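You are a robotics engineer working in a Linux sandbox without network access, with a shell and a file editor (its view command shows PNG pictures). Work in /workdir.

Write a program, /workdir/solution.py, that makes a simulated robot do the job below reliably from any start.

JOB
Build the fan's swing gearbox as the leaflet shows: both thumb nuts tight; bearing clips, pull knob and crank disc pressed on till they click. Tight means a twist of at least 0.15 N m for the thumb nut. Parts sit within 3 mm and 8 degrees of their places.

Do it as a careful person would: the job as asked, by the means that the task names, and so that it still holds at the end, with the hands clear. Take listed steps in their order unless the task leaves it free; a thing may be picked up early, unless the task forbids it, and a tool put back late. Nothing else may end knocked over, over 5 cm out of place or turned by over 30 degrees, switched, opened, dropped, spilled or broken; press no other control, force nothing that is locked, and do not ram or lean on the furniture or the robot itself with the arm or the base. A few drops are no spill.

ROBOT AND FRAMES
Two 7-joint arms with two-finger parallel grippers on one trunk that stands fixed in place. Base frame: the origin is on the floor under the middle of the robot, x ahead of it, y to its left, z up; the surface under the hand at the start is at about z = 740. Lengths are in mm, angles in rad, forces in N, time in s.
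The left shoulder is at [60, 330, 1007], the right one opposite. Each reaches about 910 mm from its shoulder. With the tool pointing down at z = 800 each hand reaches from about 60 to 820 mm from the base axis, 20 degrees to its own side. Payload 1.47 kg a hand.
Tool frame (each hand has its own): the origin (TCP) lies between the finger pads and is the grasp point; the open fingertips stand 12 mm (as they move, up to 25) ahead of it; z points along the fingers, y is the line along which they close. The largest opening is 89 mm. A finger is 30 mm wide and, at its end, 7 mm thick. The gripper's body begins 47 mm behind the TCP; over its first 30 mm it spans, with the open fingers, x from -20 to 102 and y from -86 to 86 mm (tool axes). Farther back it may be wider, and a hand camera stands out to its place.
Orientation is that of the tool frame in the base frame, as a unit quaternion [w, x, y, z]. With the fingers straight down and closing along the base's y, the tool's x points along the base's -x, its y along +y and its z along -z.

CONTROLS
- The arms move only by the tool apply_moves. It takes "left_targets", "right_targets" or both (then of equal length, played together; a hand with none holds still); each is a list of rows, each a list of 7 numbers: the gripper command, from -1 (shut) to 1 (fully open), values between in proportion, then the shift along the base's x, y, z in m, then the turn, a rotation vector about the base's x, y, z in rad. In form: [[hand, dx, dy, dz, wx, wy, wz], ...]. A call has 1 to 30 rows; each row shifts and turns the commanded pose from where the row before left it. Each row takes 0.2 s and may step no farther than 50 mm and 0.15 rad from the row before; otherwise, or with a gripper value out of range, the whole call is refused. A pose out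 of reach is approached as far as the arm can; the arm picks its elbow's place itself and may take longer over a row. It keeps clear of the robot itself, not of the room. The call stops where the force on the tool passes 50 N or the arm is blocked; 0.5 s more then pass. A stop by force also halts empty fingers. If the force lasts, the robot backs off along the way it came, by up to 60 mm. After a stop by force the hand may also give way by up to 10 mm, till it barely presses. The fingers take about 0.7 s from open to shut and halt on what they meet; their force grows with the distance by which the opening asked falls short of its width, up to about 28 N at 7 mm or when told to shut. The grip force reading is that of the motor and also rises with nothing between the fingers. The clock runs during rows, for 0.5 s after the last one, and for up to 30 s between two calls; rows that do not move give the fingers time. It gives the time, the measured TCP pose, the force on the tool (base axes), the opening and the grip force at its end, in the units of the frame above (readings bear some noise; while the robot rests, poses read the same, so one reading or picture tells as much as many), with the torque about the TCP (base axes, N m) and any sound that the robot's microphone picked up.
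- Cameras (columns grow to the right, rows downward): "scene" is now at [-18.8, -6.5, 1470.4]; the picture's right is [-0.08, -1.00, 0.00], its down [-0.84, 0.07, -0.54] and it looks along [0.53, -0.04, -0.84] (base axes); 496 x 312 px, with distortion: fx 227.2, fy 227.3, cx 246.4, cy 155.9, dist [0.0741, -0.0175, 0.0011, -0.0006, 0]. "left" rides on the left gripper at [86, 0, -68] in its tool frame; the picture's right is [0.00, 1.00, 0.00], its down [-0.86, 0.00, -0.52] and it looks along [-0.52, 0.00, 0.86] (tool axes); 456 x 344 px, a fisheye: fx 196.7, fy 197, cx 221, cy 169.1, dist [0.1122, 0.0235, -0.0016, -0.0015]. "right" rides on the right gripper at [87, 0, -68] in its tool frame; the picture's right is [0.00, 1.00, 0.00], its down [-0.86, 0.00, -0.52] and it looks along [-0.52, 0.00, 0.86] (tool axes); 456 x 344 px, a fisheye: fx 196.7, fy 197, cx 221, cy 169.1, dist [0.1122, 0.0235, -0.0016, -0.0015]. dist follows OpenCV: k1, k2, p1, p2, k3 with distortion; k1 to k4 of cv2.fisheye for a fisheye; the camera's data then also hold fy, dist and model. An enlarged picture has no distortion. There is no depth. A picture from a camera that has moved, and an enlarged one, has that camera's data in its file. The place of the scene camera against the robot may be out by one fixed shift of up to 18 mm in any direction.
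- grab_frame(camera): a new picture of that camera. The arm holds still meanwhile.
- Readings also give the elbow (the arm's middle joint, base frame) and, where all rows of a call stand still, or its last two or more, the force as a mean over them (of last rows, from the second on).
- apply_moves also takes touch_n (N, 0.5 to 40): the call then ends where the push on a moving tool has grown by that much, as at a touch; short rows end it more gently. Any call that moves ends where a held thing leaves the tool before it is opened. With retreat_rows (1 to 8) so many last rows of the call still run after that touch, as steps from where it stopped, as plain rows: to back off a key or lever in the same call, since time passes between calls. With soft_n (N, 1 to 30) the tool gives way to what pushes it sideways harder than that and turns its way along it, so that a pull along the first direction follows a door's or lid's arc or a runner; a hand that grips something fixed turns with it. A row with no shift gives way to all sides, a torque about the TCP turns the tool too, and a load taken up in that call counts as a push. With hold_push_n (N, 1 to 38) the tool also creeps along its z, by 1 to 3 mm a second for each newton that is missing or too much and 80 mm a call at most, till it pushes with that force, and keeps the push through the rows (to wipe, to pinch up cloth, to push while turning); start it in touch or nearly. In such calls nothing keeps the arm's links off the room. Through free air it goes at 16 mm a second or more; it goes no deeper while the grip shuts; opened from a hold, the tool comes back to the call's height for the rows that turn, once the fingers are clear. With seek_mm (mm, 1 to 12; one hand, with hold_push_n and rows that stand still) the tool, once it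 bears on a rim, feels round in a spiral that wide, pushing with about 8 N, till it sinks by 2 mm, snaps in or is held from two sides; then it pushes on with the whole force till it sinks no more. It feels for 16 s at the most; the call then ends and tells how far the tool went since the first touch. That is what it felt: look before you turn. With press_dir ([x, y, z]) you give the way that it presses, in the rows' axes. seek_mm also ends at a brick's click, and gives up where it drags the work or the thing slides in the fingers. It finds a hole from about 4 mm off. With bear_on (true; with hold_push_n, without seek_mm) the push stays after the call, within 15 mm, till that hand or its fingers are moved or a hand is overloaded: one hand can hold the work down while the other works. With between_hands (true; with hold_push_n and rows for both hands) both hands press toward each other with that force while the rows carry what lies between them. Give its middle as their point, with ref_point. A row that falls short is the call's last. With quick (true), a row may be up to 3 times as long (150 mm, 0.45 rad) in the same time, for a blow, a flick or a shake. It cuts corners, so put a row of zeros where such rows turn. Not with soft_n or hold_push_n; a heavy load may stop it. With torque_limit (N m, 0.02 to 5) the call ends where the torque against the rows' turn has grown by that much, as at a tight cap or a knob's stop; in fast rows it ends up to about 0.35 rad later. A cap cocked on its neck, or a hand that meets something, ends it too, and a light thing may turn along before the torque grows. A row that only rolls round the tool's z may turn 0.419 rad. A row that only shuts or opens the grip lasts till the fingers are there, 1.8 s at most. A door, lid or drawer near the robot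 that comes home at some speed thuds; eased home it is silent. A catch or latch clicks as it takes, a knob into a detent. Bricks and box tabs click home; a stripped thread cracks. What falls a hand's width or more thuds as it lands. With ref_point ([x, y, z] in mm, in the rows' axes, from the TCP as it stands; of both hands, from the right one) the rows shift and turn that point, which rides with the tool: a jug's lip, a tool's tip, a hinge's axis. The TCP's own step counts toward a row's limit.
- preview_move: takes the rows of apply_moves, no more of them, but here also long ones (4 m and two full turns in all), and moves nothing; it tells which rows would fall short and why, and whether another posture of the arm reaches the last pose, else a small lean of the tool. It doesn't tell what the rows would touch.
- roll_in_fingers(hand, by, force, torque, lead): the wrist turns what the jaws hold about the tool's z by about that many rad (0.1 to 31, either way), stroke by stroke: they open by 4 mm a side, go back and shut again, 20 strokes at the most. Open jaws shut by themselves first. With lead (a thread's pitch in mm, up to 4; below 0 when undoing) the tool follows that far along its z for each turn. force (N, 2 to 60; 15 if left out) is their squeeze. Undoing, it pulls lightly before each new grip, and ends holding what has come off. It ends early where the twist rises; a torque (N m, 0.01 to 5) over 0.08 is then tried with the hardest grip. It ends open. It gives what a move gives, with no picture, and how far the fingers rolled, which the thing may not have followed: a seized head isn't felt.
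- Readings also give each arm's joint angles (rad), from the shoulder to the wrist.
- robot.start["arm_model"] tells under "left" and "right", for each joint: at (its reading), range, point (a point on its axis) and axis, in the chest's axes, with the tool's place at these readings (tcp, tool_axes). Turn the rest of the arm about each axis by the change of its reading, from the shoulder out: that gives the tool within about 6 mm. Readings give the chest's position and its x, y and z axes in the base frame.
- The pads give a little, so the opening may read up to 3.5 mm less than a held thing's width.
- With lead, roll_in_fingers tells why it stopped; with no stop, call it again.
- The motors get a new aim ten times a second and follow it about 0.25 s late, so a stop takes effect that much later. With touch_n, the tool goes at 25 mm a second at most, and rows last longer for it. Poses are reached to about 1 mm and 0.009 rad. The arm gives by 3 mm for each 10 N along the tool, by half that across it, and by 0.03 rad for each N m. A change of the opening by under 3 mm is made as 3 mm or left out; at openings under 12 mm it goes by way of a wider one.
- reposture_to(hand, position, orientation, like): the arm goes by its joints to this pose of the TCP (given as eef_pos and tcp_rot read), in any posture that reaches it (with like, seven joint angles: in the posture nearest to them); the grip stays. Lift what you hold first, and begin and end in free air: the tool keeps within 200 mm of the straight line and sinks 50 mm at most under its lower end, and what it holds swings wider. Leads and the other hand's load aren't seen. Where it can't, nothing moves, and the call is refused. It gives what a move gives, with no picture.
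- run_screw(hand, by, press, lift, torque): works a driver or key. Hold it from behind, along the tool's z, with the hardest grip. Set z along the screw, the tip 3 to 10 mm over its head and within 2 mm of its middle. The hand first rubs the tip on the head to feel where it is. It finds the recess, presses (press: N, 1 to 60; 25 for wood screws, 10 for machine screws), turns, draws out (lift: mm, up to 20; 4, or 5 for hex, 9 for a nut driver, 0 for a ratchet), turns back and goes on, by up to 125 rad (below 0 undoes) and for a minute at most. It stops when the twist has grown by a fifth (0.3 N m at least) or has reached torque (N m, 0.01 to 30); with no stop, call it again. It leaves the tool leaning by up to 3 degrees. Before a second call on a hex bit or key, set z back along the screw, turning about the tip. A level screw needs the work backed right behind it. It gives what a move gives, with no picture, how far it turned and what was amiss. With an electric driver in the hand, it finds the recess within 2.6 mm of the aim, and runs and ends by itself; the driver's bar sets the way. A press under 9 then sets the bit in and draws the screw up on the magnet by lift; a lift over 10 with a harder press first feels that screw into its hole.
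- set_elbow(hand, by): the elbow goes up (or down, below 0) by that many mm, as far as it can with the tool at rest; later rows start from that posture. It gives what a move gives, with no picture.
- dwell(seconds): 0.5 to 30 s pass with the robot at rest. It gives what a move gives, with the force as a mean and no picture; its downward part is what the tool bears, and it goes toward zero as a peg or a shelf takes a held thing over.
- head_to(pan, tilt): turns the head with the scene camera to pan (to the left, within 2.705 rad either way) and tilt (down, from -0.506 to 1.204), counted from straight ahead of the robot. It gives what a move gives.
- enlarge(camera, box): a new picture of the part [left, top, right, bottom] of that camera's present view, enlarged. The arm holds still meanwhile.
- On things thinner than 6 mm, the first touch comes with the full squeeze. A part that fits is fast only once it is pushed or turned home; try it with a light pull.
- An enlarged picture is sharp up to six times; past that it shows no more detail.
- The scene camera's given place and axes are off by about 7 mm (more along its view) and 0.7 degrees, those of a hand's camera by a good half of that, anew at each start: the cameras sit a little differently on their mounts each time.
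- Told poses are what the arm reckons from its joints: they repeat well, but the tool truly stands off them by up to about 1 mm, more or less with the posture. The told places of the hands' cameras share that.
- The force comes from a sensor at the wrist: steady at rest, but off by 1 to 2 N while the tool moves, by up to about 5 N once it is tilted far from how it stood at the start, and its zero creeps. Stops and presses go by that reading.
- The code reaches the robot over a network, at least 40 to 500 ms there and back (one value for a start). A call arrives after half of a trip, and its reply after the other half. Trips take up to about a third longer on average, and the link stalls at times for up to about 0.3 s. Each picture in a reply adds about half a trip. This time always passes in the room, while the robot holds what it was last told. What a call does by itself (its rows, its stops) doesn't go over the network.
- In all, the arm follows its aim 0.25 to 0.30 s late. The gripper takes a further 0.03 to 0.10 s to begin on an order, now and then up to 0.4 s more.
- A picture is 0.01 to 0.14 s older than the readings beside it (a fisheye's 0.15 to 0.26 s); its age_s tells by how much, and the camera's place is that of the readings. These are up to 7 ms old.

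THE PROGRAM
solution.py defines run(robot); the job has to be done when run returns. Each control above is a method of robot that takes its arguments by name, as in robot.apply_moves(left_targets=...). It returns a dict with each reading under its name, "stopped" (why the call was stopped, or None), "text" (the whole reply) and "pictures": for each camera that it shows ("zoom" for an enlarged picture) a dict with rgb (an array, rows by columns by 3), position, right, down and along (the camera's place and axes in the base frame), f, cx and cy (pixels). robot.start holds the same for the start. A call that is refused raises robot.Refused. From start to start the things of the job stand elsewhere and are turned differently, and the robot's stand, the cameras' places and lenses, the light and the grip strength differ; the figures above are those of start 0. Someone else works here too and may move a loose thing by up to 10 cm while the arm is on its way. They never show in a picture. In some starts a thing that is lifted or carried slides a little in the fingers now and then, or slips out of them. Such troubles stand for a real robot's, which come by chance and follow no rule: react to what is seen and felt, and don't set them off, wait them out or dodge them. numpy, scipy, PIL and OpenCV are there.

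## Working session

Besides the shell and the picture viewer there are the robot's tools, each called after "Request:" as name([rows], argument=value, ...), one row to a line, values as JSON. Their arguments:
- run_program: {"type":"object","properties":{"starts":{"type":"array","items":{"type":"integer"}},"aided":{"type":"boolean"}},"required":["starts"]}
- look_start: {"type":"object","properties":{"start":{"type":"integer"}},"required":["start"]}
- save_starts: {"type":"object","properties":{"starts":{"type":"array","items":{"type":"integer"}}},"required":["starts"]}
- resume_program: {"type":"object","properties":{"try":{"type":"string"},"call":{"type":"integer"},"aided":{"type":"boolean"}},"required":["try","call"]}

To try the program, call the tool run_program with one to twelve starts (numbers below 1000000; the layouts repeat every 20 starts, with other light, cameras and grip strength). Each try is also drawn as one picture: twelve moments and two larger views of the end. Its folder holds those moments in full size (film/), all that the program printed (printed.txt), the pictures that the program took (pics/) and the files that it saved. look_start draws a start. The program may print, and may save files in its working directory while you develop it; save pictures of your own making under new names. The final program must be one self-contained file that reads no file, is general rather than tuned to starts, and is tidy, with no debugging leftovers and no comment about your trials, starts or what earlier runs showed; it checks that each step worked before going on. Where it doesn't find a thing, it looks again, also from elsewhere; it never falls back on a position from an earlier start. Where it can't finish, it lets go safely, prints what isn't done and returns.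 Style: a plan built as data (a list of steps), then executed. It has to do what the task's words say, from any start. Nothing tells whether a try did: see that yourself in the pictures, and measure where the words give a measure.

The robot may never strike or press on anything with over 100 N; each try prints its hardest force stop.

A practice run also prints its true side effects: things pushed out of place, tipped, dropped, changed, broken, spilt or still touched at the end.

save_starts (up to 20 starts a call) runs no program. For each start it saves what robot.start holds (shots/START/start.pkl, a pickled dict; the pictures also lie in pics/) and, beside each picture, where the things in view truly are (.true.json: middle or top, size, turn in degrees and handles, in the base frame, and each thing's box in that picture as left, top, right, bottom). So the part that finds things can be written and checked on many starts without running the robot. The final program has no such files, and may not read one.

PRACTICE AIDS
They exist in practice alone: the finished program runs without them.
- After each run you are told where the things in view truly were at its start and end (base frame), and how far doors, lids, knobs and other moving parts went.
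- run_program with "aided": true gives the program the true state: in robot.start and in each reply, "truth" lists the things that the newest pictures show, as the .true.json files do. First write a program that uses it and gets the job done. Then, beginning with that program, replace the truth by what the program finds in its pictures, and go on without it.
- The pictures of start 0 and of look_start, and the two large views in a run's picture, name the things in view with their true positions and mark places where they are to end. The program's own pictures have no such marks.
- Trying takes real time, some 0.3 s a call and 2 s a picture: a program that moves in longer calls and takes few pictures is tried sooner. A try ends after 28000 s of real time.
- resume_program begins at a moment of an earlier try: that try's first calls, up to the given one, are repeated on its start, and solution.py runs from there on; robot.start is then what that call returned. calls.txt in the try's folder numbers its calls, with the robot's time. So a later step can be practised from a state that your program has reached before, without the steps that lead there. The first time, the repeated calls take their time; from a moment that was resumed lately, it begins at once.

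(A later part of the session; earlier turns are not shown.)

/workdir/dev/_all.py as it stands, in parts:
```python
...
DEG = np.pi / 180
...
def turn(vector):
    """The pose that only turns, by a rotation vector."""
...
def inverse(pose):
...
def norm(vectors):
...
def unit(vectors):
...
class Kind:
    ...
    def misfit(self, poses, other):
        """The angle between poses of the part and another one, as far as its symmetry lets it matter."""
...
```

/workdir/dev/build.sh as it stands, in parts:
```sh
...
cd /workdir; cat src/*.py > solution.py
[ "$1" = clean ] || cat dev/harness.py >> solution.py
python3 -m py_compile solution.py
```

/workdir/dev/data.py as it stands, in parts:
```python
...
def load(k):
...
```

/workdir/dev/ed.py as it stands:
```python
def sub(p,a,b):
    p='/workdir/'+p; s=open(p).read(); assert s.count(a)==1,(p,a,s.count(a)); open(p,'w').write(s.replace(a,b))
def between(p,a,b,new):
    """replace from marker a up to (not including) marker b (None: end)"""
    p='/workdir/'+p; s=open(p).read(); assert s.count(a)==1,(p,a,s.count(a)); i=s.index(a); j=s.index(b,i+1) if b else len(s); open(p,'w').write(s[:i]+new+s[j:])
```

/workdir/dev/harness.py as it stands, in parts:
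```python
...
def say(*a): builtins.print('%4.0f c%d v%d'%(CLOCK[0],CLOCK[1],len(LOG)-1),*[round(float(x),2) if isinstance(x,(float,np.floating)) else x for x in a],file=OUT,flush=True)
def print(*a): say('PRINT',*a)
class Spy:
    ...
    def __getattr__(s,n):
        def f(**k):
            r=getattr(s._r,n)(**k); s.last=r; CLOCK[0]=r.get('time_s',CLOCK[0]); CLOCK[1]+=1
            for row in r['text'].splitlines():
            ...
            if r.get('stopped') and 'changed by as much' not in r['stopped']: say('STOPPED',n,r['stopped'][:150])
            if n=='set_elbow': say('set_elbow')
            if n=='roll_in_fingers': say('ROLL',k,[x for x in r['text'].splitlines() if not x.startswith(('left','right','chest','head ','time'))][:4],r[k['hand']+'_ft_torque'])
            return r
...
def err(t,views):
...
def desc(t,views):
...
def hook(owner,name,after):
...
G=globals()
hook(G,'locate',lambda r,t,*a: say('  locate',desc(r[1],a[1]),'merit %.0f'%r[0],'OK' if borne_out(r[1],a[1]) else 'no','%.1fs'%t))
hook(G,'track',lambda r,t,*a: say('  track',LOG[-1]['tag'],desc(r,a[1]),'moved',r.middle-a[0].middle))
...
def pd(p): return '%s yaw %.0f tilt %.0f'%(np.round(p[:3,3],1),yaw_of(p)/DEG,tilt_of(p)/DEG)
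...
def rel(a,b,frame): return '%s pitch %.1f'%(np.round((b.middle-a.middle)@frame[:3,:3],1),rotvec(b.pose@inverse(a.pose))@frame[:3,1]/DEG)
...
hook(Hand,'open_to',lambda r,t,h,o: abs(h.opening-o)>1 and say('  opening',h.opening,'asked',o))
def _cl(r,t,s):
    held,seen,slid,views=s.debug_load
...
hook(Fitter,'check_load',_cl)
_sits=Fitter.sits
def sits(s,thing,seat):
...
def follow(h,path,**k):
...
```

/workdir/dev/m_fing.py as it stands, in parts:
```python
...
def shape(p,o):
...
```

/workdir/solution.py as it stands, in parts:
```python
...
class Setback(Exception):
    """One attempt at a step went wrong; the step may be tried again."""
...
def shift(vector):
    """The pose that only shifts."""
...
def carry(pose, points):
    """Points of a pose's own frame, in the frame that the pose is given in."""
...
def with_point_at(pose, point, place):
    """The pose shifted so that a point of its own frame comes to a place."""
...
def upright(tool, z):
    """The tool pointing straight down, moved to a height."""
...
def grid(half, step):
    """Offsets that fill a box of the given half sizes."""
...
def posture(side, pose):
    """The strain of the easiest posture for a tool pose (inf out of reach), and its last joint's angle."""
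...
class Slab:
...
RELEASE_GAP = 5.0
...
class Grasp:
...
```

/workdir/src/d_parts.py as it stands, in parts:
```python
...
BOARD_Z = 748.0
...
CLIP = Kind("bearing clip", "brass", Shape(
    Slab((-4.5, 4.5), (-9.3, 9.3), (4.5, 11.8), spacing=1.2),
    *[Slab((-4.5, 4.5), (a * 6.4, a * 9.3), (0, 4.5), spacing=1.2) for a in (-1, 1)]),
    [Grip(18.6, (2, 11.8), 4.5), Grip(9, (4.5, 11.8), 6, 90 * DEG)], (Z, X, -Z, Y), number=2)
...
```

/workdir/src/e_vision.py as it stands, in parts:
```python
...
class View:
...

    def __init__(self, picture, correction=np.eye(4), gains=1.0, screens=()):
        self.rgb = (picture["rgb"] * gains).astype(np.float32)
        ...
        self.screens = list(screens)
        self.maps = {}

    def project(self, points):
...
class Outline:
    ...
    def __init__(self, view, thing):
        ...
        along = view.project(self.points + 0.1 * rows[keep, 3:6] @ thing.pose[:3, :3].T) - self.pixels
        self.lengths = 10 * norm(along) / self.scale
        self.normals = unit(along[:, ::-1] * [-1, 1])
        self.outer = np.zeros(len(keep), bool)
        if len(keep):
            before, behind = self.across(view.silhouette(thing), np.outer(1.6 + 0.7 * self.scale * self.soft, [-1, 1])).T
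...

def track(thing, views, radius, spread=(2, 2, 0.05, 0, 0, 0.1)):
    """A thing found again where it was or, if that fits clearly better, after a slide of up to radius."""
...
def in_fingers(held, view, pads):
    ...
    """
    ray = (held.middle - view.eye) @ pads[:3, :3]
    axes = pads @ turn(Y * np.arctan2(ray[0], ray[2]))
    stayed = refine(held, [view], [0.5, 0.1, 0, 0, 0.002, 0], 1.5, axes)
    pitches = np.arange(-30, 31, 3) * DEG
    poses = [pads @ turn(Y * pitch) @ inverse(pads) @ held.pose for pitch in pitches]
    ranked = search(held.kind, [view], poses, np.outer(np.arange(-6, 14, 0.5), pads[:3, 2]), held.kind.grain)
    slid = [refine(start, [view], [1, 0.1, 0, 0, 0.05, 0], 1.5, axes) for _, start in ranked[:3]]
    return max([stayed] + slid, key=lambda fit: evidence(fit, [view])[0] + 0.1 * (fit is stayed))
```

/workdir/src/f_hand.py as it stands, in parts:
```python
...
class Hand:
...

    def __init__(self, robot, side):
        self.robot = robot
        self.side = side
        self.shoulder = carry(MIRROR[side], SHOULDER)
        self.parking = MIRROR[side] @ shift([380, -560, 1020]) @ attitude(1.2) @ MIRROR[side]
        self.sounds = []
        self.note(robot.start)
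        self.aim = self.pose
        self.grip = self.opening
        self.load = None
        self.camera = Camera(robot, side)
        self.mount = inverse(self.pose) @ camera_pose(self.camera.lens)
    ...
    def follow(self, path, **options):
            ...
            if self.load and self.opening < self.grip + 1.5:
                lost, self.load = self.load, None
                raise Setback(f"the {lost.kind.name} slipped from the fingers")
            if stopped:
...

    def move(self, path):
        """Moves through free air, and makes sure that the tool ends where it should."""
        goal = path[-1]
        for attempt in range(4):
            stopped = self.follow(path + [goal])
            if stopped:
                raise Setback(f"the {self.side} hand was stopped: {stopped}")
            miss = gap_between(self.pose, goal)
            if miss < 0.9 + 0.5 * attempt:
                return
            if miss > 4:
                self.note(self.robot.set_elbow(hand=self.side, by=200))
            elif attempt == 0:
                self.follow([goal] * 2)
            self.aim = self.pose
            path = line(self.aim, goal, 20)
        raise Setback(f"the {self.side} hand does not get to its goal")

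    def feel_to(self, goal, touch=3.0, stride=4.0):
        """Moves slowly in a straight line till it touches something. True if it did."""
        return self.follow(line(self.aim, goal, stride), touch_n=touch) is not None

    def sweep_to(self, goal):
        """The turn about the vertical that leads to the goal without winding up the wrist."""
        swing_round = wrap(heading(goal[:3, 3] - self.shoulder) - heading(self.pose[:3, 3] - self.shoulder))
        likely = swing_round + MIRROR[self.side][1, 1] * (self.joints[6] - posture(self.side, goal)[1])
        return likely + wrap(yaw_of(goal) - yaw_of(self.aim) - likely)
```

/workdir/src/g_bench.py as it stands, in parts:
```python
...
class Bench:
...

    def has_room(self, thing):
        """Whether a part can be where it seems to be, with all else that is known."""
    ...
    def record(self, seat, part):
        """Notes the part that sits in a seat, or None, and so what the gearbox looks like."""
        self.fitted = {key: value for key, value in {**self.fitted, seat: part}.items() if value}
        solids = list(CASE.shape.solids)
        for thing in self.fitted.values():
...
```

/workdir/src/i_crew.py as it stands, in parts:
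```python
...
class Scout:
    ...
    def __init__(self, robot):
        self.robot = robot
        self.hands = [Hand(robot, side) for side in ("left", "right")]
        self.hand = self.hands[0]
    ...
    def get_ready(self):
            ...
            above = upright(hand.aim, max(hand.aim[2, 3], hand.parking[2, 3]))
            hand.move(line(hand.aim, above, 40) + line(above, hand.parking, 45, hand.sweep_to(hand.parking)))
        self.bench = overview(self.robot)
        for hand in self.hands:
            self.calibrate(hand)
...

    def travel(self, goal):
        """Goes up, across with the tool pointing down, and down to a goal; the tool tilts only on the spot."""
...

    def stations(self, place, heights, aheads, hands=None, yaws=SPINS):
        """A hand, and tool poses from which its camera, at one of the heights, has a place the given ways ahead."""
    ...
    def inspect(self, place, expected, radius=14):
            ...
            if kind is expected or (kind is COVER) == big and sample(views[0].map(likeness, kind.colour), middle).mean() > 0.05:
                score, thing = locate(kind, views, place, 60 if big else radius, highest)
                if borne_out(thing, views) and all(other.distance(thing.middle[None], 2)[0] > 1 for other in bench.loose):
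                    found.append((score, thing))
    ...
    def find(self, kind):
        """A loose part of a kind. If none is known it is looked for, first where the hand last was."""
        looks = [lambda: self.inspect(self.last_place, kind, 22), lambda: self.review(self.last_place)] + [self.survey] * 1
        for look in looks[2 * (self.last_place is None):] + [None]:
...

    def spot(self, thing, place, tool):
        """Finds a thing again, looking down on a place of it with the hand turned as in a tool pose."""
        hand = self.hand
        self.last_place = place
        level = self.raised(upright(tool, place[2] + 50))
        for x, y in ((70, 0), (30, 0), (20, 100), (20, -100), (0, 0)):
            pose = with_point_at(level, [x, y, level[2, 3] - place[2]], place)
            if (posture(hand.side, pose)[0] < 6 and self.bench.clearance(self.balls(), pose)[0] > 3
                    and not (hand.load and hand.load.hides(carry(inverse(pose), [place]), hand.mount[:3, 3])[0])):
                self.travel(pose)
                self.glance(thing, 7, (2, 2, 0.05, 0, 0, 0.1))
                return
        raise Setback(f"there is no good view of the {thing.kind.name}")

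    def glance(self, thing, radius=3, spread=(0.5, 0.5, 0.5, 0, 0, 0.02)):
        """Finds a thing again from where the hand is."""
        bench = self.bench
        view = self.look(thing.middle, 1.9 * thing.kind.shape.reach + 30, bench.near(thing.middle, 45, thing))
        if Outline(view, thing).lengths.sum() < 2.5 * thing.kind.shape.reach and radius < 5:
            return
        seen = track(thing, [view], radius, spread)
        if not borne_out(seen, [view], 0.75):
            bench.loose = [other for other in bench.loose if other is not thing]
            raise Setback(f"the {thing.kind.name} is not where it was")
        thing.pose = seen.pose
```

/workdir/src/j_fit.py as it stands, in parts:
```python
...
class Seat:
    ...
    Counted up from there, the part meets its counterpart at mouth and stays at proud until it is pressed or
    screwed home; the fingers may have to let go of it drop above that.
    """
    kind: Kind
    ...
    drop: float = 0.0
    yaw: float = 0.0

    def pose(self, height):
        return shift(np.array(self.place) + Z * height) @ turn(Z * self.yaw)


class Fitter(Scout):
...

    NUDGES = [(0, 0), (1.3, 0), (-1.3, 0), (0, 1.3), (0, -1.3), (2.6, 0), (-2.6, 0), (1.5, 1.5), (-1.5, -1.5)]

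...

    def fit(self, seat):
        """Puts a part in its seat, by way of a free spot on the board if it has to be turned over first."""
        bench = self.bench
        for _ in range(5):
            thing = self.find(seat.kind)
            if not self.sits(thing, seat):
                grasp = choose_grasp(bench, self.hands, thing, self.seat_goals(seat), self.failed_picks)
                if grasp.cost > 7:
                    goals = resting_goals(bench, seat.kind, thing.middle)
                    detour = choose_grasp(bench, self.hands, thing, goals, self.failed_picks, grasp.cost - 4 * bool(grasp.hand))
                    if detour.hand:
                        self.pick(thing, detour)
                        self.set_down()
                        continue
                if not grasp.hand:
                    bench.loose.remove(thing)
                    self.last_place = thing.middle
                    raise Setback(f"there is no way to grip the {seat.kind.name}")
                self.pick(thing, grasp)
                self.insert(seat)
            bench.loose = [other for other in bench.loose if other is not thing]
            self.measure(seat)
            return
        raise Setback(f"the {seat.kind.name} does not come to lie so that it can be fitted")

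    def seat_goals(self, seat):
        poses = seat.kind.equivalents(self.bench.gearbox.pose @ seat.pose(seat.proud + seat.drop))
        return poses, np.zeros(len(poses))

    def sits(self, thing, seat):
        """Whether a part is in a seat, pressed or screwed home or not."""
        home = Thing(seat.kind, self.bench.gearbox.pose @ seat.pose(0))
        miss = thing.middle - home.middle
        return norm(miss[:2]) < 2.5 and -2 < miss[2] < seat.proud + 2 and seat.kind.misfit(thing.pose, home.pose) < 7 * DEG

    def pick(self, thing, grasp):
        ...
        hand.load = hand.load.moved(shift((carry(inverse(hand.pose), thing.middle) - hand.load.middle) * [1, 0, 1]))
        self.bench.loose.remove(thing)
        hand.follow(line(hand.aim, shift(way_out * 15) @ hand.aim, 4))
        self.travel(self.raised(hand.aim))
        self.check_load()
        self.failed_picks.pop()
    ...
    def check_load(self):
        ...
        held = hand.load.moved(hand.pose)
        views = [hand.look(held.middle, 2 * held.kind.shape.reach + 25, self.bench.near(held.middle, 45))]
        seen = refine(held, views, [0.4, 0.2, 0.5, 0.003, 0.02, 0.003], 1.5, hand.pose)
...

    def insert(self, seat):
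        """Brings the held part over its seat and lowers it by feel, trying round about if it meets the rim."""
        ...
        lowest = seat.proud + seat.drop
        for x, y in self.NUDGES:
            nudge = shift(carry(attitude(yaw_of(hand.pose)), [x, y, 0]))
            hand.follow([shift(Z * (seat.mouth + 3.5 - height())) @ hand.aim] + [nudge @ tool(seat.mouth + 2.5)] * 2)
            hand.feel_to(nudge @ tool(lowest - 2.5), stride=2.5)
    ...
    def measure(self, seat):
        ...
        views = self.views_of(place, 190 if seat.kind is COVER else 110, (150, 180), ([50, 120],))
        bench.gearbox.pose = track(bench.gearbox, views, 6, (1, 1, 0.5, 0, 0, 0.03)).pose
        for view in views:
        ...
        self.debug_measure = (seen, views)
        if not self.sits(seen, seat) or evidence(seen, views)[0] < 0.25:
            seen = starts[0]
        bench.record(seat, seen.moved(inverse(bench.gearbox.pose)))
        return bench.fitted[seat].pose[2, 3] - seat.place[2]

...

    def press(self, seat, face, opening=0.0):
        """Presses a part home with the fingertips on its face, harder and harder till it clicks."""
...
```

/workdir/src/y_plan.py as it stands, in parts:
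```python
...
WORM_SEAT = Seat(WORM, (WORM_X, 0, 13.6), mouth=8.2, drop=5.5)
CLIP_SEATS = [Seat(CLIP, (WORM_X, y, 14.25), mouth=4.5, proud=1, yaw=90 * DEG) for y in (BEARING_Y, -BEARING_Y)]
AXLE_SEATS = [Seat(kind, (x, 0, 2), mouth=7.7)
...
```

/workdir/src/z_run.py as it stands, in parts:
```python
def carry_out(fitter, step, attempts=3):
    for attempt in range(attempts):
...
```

```bash
cd /workdir && cat > /tmp/e.py <<'EOF'
exec(open('/workdir/dev/ed.py').read())
sub('src/e_vision.py','''    pitches = np.arange(-30, 31, 3) * DEG
    poses = [pads @ turn(Y * pitch) @ inverse(pads) @ held.pose for pitch in pitches]
''','''    poses = [pads @ turn(Y * pitch) @ inverse(pads) @ held.pose for pitch in np.arange(-30, 31, 3) * DEG]
    poses = [held.pose] + [pose for pose in poses if held.kind.misfit(pose, held.pose) > DEG]
''')
sub('src/e_vision.py','''    ray = (held.middle - view.eye) @ pads[:3, :3]
''','''    view.emphasis = (0.15, 1)
    ray = (held.middle - view.eye) @ pads[:3, :3]
''')
sub('src/e_vision.py','''        self.maps = {}
''','''        self.emphasis = (1, 1)
        self.maps = {}
''')
sub('src/e_vision.py','''        self.lengths = 10 * norm(along) / self.scale
        self.normals = unit(along[:, ::-1] * [-1, 1])
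''','''        self.normals = unit(along[:, ::-1] * [-1, 1])
        self.lengths = 10 * norm(along) / self.scale * norm(self.normals * view.emphasis)
''')
sub('src/e_vision.py','+ 0.1 * (fit is stayed)','+ 0.17 * (fit is stayed)')
EOF
python3 /tmp/e.py; (python3 dev/t_load.py 0/2 '024*' > /tmp/a.txt &  python3 dev/t_load.py 1/2 '024*' > /tmp/b.txt; wait); cat > /tmp/s.py <<'EOF'
import re,collections,numpy as np
R=collections.defaultdict(list)
for l in open('/tmp/a.txt').readlines()+open('/tmp/b.txt').readlines():
    k=l.split()[2]; v=np.array(re.findall(r'-?\d+\.?\d*',l.split('err')[1]),float)
    if np.hypot(*v[2:4])>1 or np.hypot(*v[:2])>1.7: print(l.strip())
    R[k].append(v)
for k,v in R.items():
    v=np.array(v); print(k,len(v),v[:,:2].mean(0).round(2),v[:,:2].std(0).round(2),'ev',v[:,5].min(),v[:,5].mean().round(2),[(np.hypot(v[:,i],v[:,i+1])<1.3).mean().round(2) for i in (6,9,12)])
EOF
python3 /tmp/s.py
```

```text
100 79  clip err -1.1  1.3 mv  0.2  0.2 p  0 ev 0.86 |  1.4  0.1 p 14 |  0.3  0.9 p  9 |  0.9  0.4 p 12
100 82  clip err -1.3  2.4 mv  0.3  0.3 p  0 ev 0.65 |  1.6 -2.3 p -0 |  0.2  0.3 p  9 | -0.4  0.4 p  4
100 83  clip err -1.1  2.9 mv  0.0  0.0 p  0 ev 0.67 |  0.4 -0.0 p  7 |  0.2  0.4 p  9 | -0.3  0.4 p  3
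100 90  clip err  0.1  0.2 mv  0.7 -0.8 p  8 ev 0.69 | -0.4  0.5 p  1 | -0.5  0.5 p -2 | -0.5  0.6 p  0
106 87  clip err -0.5  1.7 mv -0.3 -0.3 p  0 ev 0.76 |  0.2 -0.2 p  0 |  0.0 -0.0 p  0 | -0.5  0.5 p  0
111 88  clip err -0.0  0.0 mv  1.1  1.1 p  0 ev 0.77 |  2.2 -0.4 p 17 |  0.4  0.7 p  9 |  0.7  0.6 p 13
103 102  clip err  0.3 -1.7 mv  0.1  0.1 p  0 ev 0.34 | -0.4  1.2 p 10 |  0.1  0.6 p  9 | -0.5  1.3 p 10
110 79  clip err -1.9  1.4 mv -0.3 -0.3 p  0 ev 0.70 |  0.1  0.1 p  3 |  0.6 -0.1 p  9 | -0.4  0.6 p  3
110 80  clip err -1.7  2.2 mv  0.3  0.3 p  0 ev 0.68 |  0.1  0.0 p  3 |  0.9 -0.7 p  3 |  0.5 -0.3 p  3
114 87  clip err -1.0  1.7 mv -0.2 -0.3 p  0 ev 0.71 |  0.4 -0.0 p  6 |  0.2  0.3 p  9 |  0.4 -0.0 p  7
114 88  clip err -1.6  2.6 mv -0.2 -0.2 p  0 ev 0.69 |  1.0 -0.5 p  7 |  0.2  0.4 p  9 |  0.2  0.3 p  7
114 93  clip err  2.0 -2.7 mv -0.1 -0.1 p  0 ev 0.55 |  0.6 -0.6 p  8 | -0.1  0.0 p  9 |  0.1 -0.2 p  9
114 94  clip err  3.2 -3.4 mv  1.4 -1.0 p  9 ev 0.70 | -0.1 -0.2 p -4 | -0.3  0.0 p -4 | -0.4  0.2 p -4
114 109  clip err -1.4  1.1 mv  0.1  0.1 p  0 ev 0.80 |  0.2 -0.2 p  1 | -0.2  0.2 p -0 | -0.1  0.1 p  0
worm 18 [-0.18 -0.04] [0.38 0.52] ev 0.49 0.65 [np.float64(0.94), np.float64(1.0), np.float64(0.89)]
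clip 65 [-0.49  0.44] [0.79 1.02] ev 0.34 0.72 [np.float64(0.91), np.float64(0.98), np.float64(0.91)]
axle 48 [-0.25  0.22] [0.48 0.36] ev 0.47 0.58 [np.float64(0.56), np.float64(0.52), np.float64(0.52)]
wheel 3 [ 0.77 -0.33] [0.12 0.12] ev 0.63 0.64 [np.float64(0.33), np.float64(1.0), np.float64(0.33)]
```

```bash
cd /workdir && mkdir -p bak && cp -r src bak/src_024 && cat > /tmp/e.py <<'EOF'
exec(open('/workdir/dev/ed.py').read())
sub('src/d_parts.py','''    Slab((-4.5, 4.5), (-9.3, 9.3), (4.5, 11.8), spacing=1.2),
    *[Slab((-4.5, 4.5), (a * 6.4, a * 9.3), (0, 4.5), spacing=1.2) for a in (-1, 1)]),''','''    Slab((-4.35, 4.35), (-9.1, 9.1), (4.5, 11.7), spacing=1.2),
    *[Slab((-4.35, 4.35), (a * 6.5, a * 9.15), (0, 4.5), spacing=1.2) for a in (-1, 1)]),''')
# ---- hand
sub('src/f_hand.py','''    def __init__(self, robot, side):
        self.robot = robot
        self.side = side
''','''    def __init__(self, robot, side, sounds):
        self.robot = robot
        self.side = side
''')
sub('src/f_hand.py','''        self.sounds = []
        self.note(robot.start)
''','''        self.sounds = sounds
        self.note(robot.start)
        self.easy_joints = self.joints
''')
between('src/f_hand.py','    def move(self, path):','    def feel_to(','''    def move(self, path):
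        """Moves through free air. True if the tool ends where it should."""
        goal = path[-1]
        for attempt in range(4):
            stopped = self.follow(path + [goal])
            if stopped:
                raise Setback(f"the {self.side} hand was stopped: {stopped}")
            miss = gap_between(self.pose, goal)
            if miss < 0.9 + 0.5 * attempt:
                return True
            if miss > 4:
                self.note(self.robot.set_elbow(hand=self.side, by=200))
            elif attempt == 0:
                self.follow([goal] * 2)
            self.aim = self.pose
            path = line(self.aim, goal, 20)
        return False

    def untangle(self):
        """Takes the hand high up and aside, and there brings the arm into an easy posture by its joints."""
        above = with_point_at(self.aim, 0 * X, [*self.aim[:2, 3], self.parking[2, 3]])
        self.follow(line(self.aim, above, 30) + line(above, with_point_at(above, 0 * X, self.parking[:3, 3]), 30))
        orientation = np.roll(Rotation.from_matrix(self.parking[:3, :3]).as_quat(), 1)
        self.note(self.robot.reposture_to(hand=self.side, position=self.parking[:3, 3].tolist(),
                                          orientation=orientation.tolist(), like=self.easy_joints.tolist()))
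        self.aim = self.pose

''')
# ---- scout
sub('src/i_crew.py','''        self.hands = [Hand(robot, side) for side''','''        self.sounds = []
        self.hands = [Hand(robot, side, self.sounds) for side''')
sub('src/i_crew.py','''hand.sweep_to(hand.parking)))
''','''hand.sweep_to(hand.parking)))
            hand.easy_joints = hand.joints
''')
between('src/i_crew.py','    def travel(self, goal):','    def stations(','''    def way_to(self, goal):
        """Up, across with the tool pointing down, and down to a goal; the tool tilts only on the spot."""
        hand = self.hand
        if gap_between(hand.aim, goal) < 12:
            return line(hand.aim, goal, 6)
        stride = 25 if hand.load else 45
        for extra in (0, 40, 90, 150, 230):
            start, end = self.raised(hand.aim, extra), self.raised(goal, extra)
            first, last = upright(start, start[2, 3]), upright(end, end[2, 3])
            legs = [line(start, first, stride), line(first, last, stride, hand.sweep_to(last)), line(last, end, stride)]
            if gap_between(start, end) < 1:
                return line(hand.aim, goal, 20)
            if self.bench.clearance(self.balls(), np.array(sum(legs, []))).min() > 0:
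                legs = [line(hand.aim, start, 20), *legs, line(end, goal, 20)]
                return [pose for leg in legs for pose in leg + leg[-1:] * (len(leg) > 1)]
        raise Setback("there is no free way for the hand")

    def travel(self, goal):
        if not self.hand.move(self.way_to(goal)):
            self.hand.untangle()
            if not self.hand.move(self.way_to(goal)):
                raise Setback(f"the {self.hand.side} hand does not get to its goal")

    def rise(self):
        self.travel(self.raised(self.hand.aim))

''')
sub('src/i_crew.py','''                score, thing = locate(kind, views, place, 60 if big else radius, highest)
                if borne_out(thing, views) and all(other.distance(thing.middle[None], 2)[0] > 1 for other in bench.loose):''','''                score, thing = locate(kind, views, place, 80 if big else radius, highest, bench.has_room)
                if thing and borne_out(thing, views):''')
sub('src/i_crew.py','[self.survey] * 1','[self.survey] * 2')
between('src/i_crew.py','    def spot(self',None,'''    def spot(self, thing, place, tool):
        """Finds a thing again, looking down on a place of it with the hand turned about as in a tool pose."""
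        hand = self.hand
        self.last_place = place
        level = self.raised(upright(tool, place[2] + 50))
        choices = []
        for yaw, (x, y) in itertools.product((0, 0.7, -0.7, 1.5, -1.5), ((70, 0), (30, 0), (20, 100), (20, -100))):
            pose = with_point_at(turn(Z * yaw) @ level, [x, y, level[2, 3] - place[2]], place)
            hidden = hand.load and hand.load.hides(carry(inverse(pose), [place]), hand.mount[:3, 3])[0]
            if not hidden and self.bench.clearance(self.balls(), pose)[0] > 3:
                choices.append((max(posture(hand.side, pose)[0], 1.5) + 0.3 * len(choices), pose))
        cost, pose = min(choices + [(12, None)], key=lambda choice: choice[0])
        if pose is None:
            raise Setback(f"there is no good view of the {thing.kind.name}")
        self.travel(pose)
        self.bench.gearbox.pose[2, 3] = BOARD_Z
        self.glance(thing, 7, (2, 2, 0, 0, 0, 0.1))

    def glance(self, thing, radius=3, spread=(0.5, 0.5, 0, 0, 0, 0.02)):
        """Finds a thing again from where the hand is."""
        bench = self.bench
        view = self.look(thing.middle, 1.9 * thing.kind.shape.reach + 30, bench.near(thing.middle, 45, thing))
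        if Outline(view, thing).lengths.sum() < 2.5 * thing.kind.shape.reach and radius < 5:
            return
        seen = track(thing, [view], radius, spread + np.r_[Z, 0 * Z] * 0.05 * (thing is bench.gearbox))
        if not borne_out(seen, [view], 0.75):
            bench.forget(thing)
            raise Setback(f"the {thing.kind.name} is not where it was")
        thing.pose = seen.pose


''')
sub('src/g_bench.py','''    def has_room(self''','''    def forget(self, thing):
        self.loose = [other for other in self.loose if other is not thing]

    def has_room(self''')
sub('src/e_vision.py','spread=(2, 2, 0.05, 0, 0, 0.1)','spread=(2, 2, 0, 0, 0, 0.1)')
# ---- fitter
sub('src/j_fit.py','''    screwed home; the fingers may have to let go of it drop above that.
''','''    screwed home; the fingers may have to let go of it drop above that. It goes in from play off, along the
    case and across it (0: from anywhere), and counts as seated within the tolerance.
''')
sub('src/j_fit.py','''    yaw: float = 0.0

''','''    yaw: float = 0.0
    play: tuple = (1.2, 1.2)
    tolerance: float = 2.5

''')
between('src/j_fit.py','    NUDGES = ','    def __init__','')
between('src/j_fit.py','    def fit(self, seat):','    def seat_goals','''    def fit(self, seat):
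        """Puts a part in its seat, by way of a free spot on the board if it has to be turned over first."""
        bench = self.bench
        for _ in range(6):
            if self.hand.load:
                self.insert(seat)
                self.measure(seat)
            if seat in bench.fitted:
                return
            thing = self.find(seat.kind)
            if self.sits(thing, seat):
                bench.forget(thing)
                bench.record(seat, thing)
                return
            grasp = choose_grasp(bench, self.hands, thing, self.seat_goals(seat), self.failed_picks)
            detour = Grasp()
            if grasp.cost > 7:
                detour = choose_grasp(bench, self.hands, thing, resting_goals(bench, seat.kind, thing.middle),
                                      self.failed_picks, grasp.cost - 4 * bool(grasp.hand))
            if detour.hand:
                self.pick(thing, detour)
                self.set_down()
            elif grasp.hand:
                self.pick(thing, grasp)
            else:
                bench.forget(thing)
                self.last_place = thing.middle
                raise Setback(f"there is no way to grip the {seat.kind.name}")
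        raise Setback(f"the {seat.kind.name} does not come to lie so that it can be fitted")

''')
sub('src/g_bench.py','''        self.fitted = {key: value for key, value in {**self.fitted, seat: part}.items() if value}
''','''        self.fitted.pop(seat, None)
        if part:
            self.fitted[seat] = part.moved(inverse(self.gearbox.pose))
''')
sub('src/j_fit.py','''        return norm(miss[:2]) < 2.5 and -2 < miss[2] < seat.proud + 2 and seat.kind.misfit(thing.pose, home.pose) < 7 * DEG''','''        return (norm(miss[:2]) < seat.tolerance and -2 < miss[2] < seat.proud + 2
                and seat.kind.misfit(thing.pose, home.pose) < 7 * DEG)''')
sub('src/j_fit.py','''        self.bench.loose.remove(thing)
        hand.follow(line(hand.aim, shift(way_out * 15) @ hand.aim, 4))
        self.travel(self.raised(hand.aim))
''','''        self.bench.forget(thing)
        hand.follow(line(hand.aim, shift(way_out * 15) @ hand.aim, 4))
        self.rise()
''')
between('src/j_fit.py','''        views = [hand.look(held.middle''','    def insert(','''        view = hand.look(held.middle, 2 * held.kind.shape.reach + 25, self.bench.near(held.middle, 45))
        seen = in_fingers(held, view, hand.pose @ shift(Z * (tip_reach(hand.opening) - 5)))
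        hand.load = seen.moved(inverse(hand.pose))

    def release(self):
        hand = self.hand
        self.last_place = hand.load.moved(hand.pose).middle
        hand.load = None
        hand.open_to(hand.opening + RELEASE_GAP)
        hand.follow(line(hand.aim, shift(Z * 10) @ hand.aim, 5))
        self.rise()

    def set_down(self):
        """Puts the held part on a free spot of the board, upright if it can, and looks how it has come to lie."""
        hand, kind = self.hand, self.hand.load.kind
        goal = choose_goal(self.bench, hand, resting_goals(self.bench, kind, hand.pose[:3, 3]))
        self.last_place = goal[:3, 3]
        self.lower_to(shift(Z * 14) @ goal @ inverse(hand.load.pose))
        self.check_load()
        hand.feel_to(shift(-Z * 3) @ goal @ inverse(hand.load.pose), touch=2, stride=2)
        if hand.load.moved(hand.pose).lowest > BOARD_Z + 5.5:
            raise Setback(f"something lies where the {kind.name} was to be put down")
        self.release()
        self.inspect(self.last_place, kind)

''')
between('src/j_fit.py','''        for x, y in self.NUDGES:''','''            hand.follow([shift(Z * (seat.mouth + 3.5''','''        nudges = np.unique(grid((6, 6, 0), 1) * [*seat.play, 0], axis=0) @ gearbox.pose[:3, :3].T
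        for nudge in map(shift, sorted(nudges, key=lambda way: norm(way) + 0.5 * abs(way @ hand.pose[:3, 1]))[:15]):
''')
sub('src/j_fit.py','''        if not self.sits(seen, seat) or evidence(seen, views)[0] < 0.25:
            seen = starts[0]
        bench.record(seat, seen.moved(inverse(bench.gearbox.pose)))
''','''        edges, colour, _ = evidence(seen, views)
        if not self.sits(seen, seat) or edges < 0.3 or (colour < 0.3 and seat.kind.colour not in ("grey", "white", "black")):
            raise Setback(f"the {seat.kind.name} is not in its seat")
        bench.record(seat, seen)
''')
sub('src/j_fit.py',"(1, 1, 0.5, 0, 0, 0.03)).pose","(1, 1, 0.1, 0, 0, 0.03)).pose")
between('src/j_fit.py','    def press(self',None,'''    def clicked(self):
        return any("snap" in sound for sound in self.sounds)

    def press(self, seat, face, opening=0.0):
        """Presses a part home with the fingertips on its face, harder and harder till it clicks."""
        self.fit(seat)
        if not self.clicked():
            self.reach_over(seat, face + seat.proud + 4, opening, hand_balls(opening))
            hand = self.hand
            at_rest = hand.force
            if hand.feel_to(shift(-Z * 8) @ hand.aim, stride=2):
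                touching = hand.aim
                for wanted in (10, 17, 24, 30, 36, 40, 42, 42):
                    hand.follow([shift((hand.force - at_rest - Z * wanted) * [0.15, 0.15, 0.3]) @ hand.aim] * 3)
                    if self.clicked() or hand.pose[2, 3] < touching[2, 3] - 5:
                        break
                hand.follow(line(hand.aim, touching, 6) + [shift(Z * 4) @ touching])
            self.rise()
        self.measure(seat)
        if not self.clicked():
            raise Setback(f"the {seat.kind.name} did not click")
        self.sounds.clear()

    def tighten(self, seat):
        """Screws a nut down till the twist rises."""
        self.fit(seat)
        height = self.bench.fitted[seat].pose[2, 3] - seat.place[2]
        self.reach_over(seat, max(height, 0) + 3, 31, hand_balls(31))
        hand = self.hand
        for by in (31, 12):
            reply = hand.note(self.robot.roll_in_fingers(hand=hand.side, by=by, force=20, torque=0.19, lead=1))
            hand.aim, hand.grip = hand.pose, hand.opening
            tight = "rose to the torque" in (reply["stopped"] or "")
            if reply["stopped"]:
                break
        self.rise()
        if self.measure(seat) > 1.3 or not tight:
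            raise Setback(f"the {seat.kind.name} is not tight yet")

    def recover(self):
        """After a setback: gets the hand free, looks at what has changed, and puts down a badly held part."""
        hand, gearbox = self.hand, self.bench.gearbox
        before = gearbox.pose
        if hand.slipped:
            self.last_place, hand.slipped = carry(hand.pose, hand.slipped.middle), None
        self.rise()
        if self.last_place is not None:
            self.review(self.last_place)
        if hand.load and gap_between(before, gearbox.pose) < 3:
            self.set_down()


''')
sub('src/f_hand.py','''        self.load = None
        self.camera''','''        self.load = self.slipped = None
        self.camera''')
sub('src/f_hand.py','''                lost, self.load = self.load, None
                raise Setback(f"the {lost.kind.name} slipped''','''                self.slipped, self.load = self.load, None
                raise Setback(f"the {self.slipped.kind.name} slipped''')
sub('src/y_plan.py','''mouth=4.5, proud=1, yaw=90 * DEG) for y in''','''mouth=4.5, proud=1, yaw=90 * DEG, play=(0.35, 0), tolerance=1.4)
              for y in''')
sub('src/z_run.py','attempts=3','attempts=5')
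between('dev/harness.py','def _cl(r,t,s):','_sits=Fitter.sits','''def _cl(seen,t,held,view,pads):
    LOG[view.index]['fits'].append((seen.kind.name,seen.pose))
    say('  load',rel(held,seen,pads),np.array(evidence(seen,[view])),'err',err(seen,[view]))
hook(G,'in_fingers',_cl)
''')
sub('dev/harness.py',"lambda r,t,*a: say('  locate',desc(r[1],a[1]),'merit %.0f'","lambda r,t,*a: r[1] and say('  locate',desc(r[1],a[1]),'merit %.1f'")
sub('dev/harness.py',"""            r=getattr(s._r,n)(**k); s.last=r""","""            if n in ('set_elbow','reposture_to'):
                h=[h for h in CREW.hands if h.side==k['hand']][0]; say(n,h.side,'aim',pd(h.aim),'is',pd(h.pose),h.joints,'q7 %.2f'%posture(h.side,h.aim)[1])
            r=getattr(s._r,n)(**k); s.last=r""")
sub('dev/harness.py',"""            if n=='set_elbow': say('set_elbow')
""","")
EOF
python3 /tmp/e.py; sed -i 's/self.travel(self.raised(hand.aim))/self.rise()/' src/j_fit.py; dev/build.sh; python3 -m pyflakes solution.py 2>&1 | head; grep -n "def inspect" -A6 src/i_crew.py
```

```text
python3.13: No module named pyflakes
178:    def inspect(self, place, expected, radius=14):
179-        """Looks closely at a place, and records the missing part that lies there, if any."""
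180-        bench, big = self.bench, expected is COVER
181-        views = self.views_of(place, 250 if big else 62 + 2 * radius, (240, 200) if big else (170,),
182-                              ([20, 90], [5, 55], [70, 140]), bench.near(place, 45))
183-        highest = bench.tallest() if bench.gearbox.distance(place[None], 9)[0] < 8 else BOARD_Z + 6
184-        found = []
```

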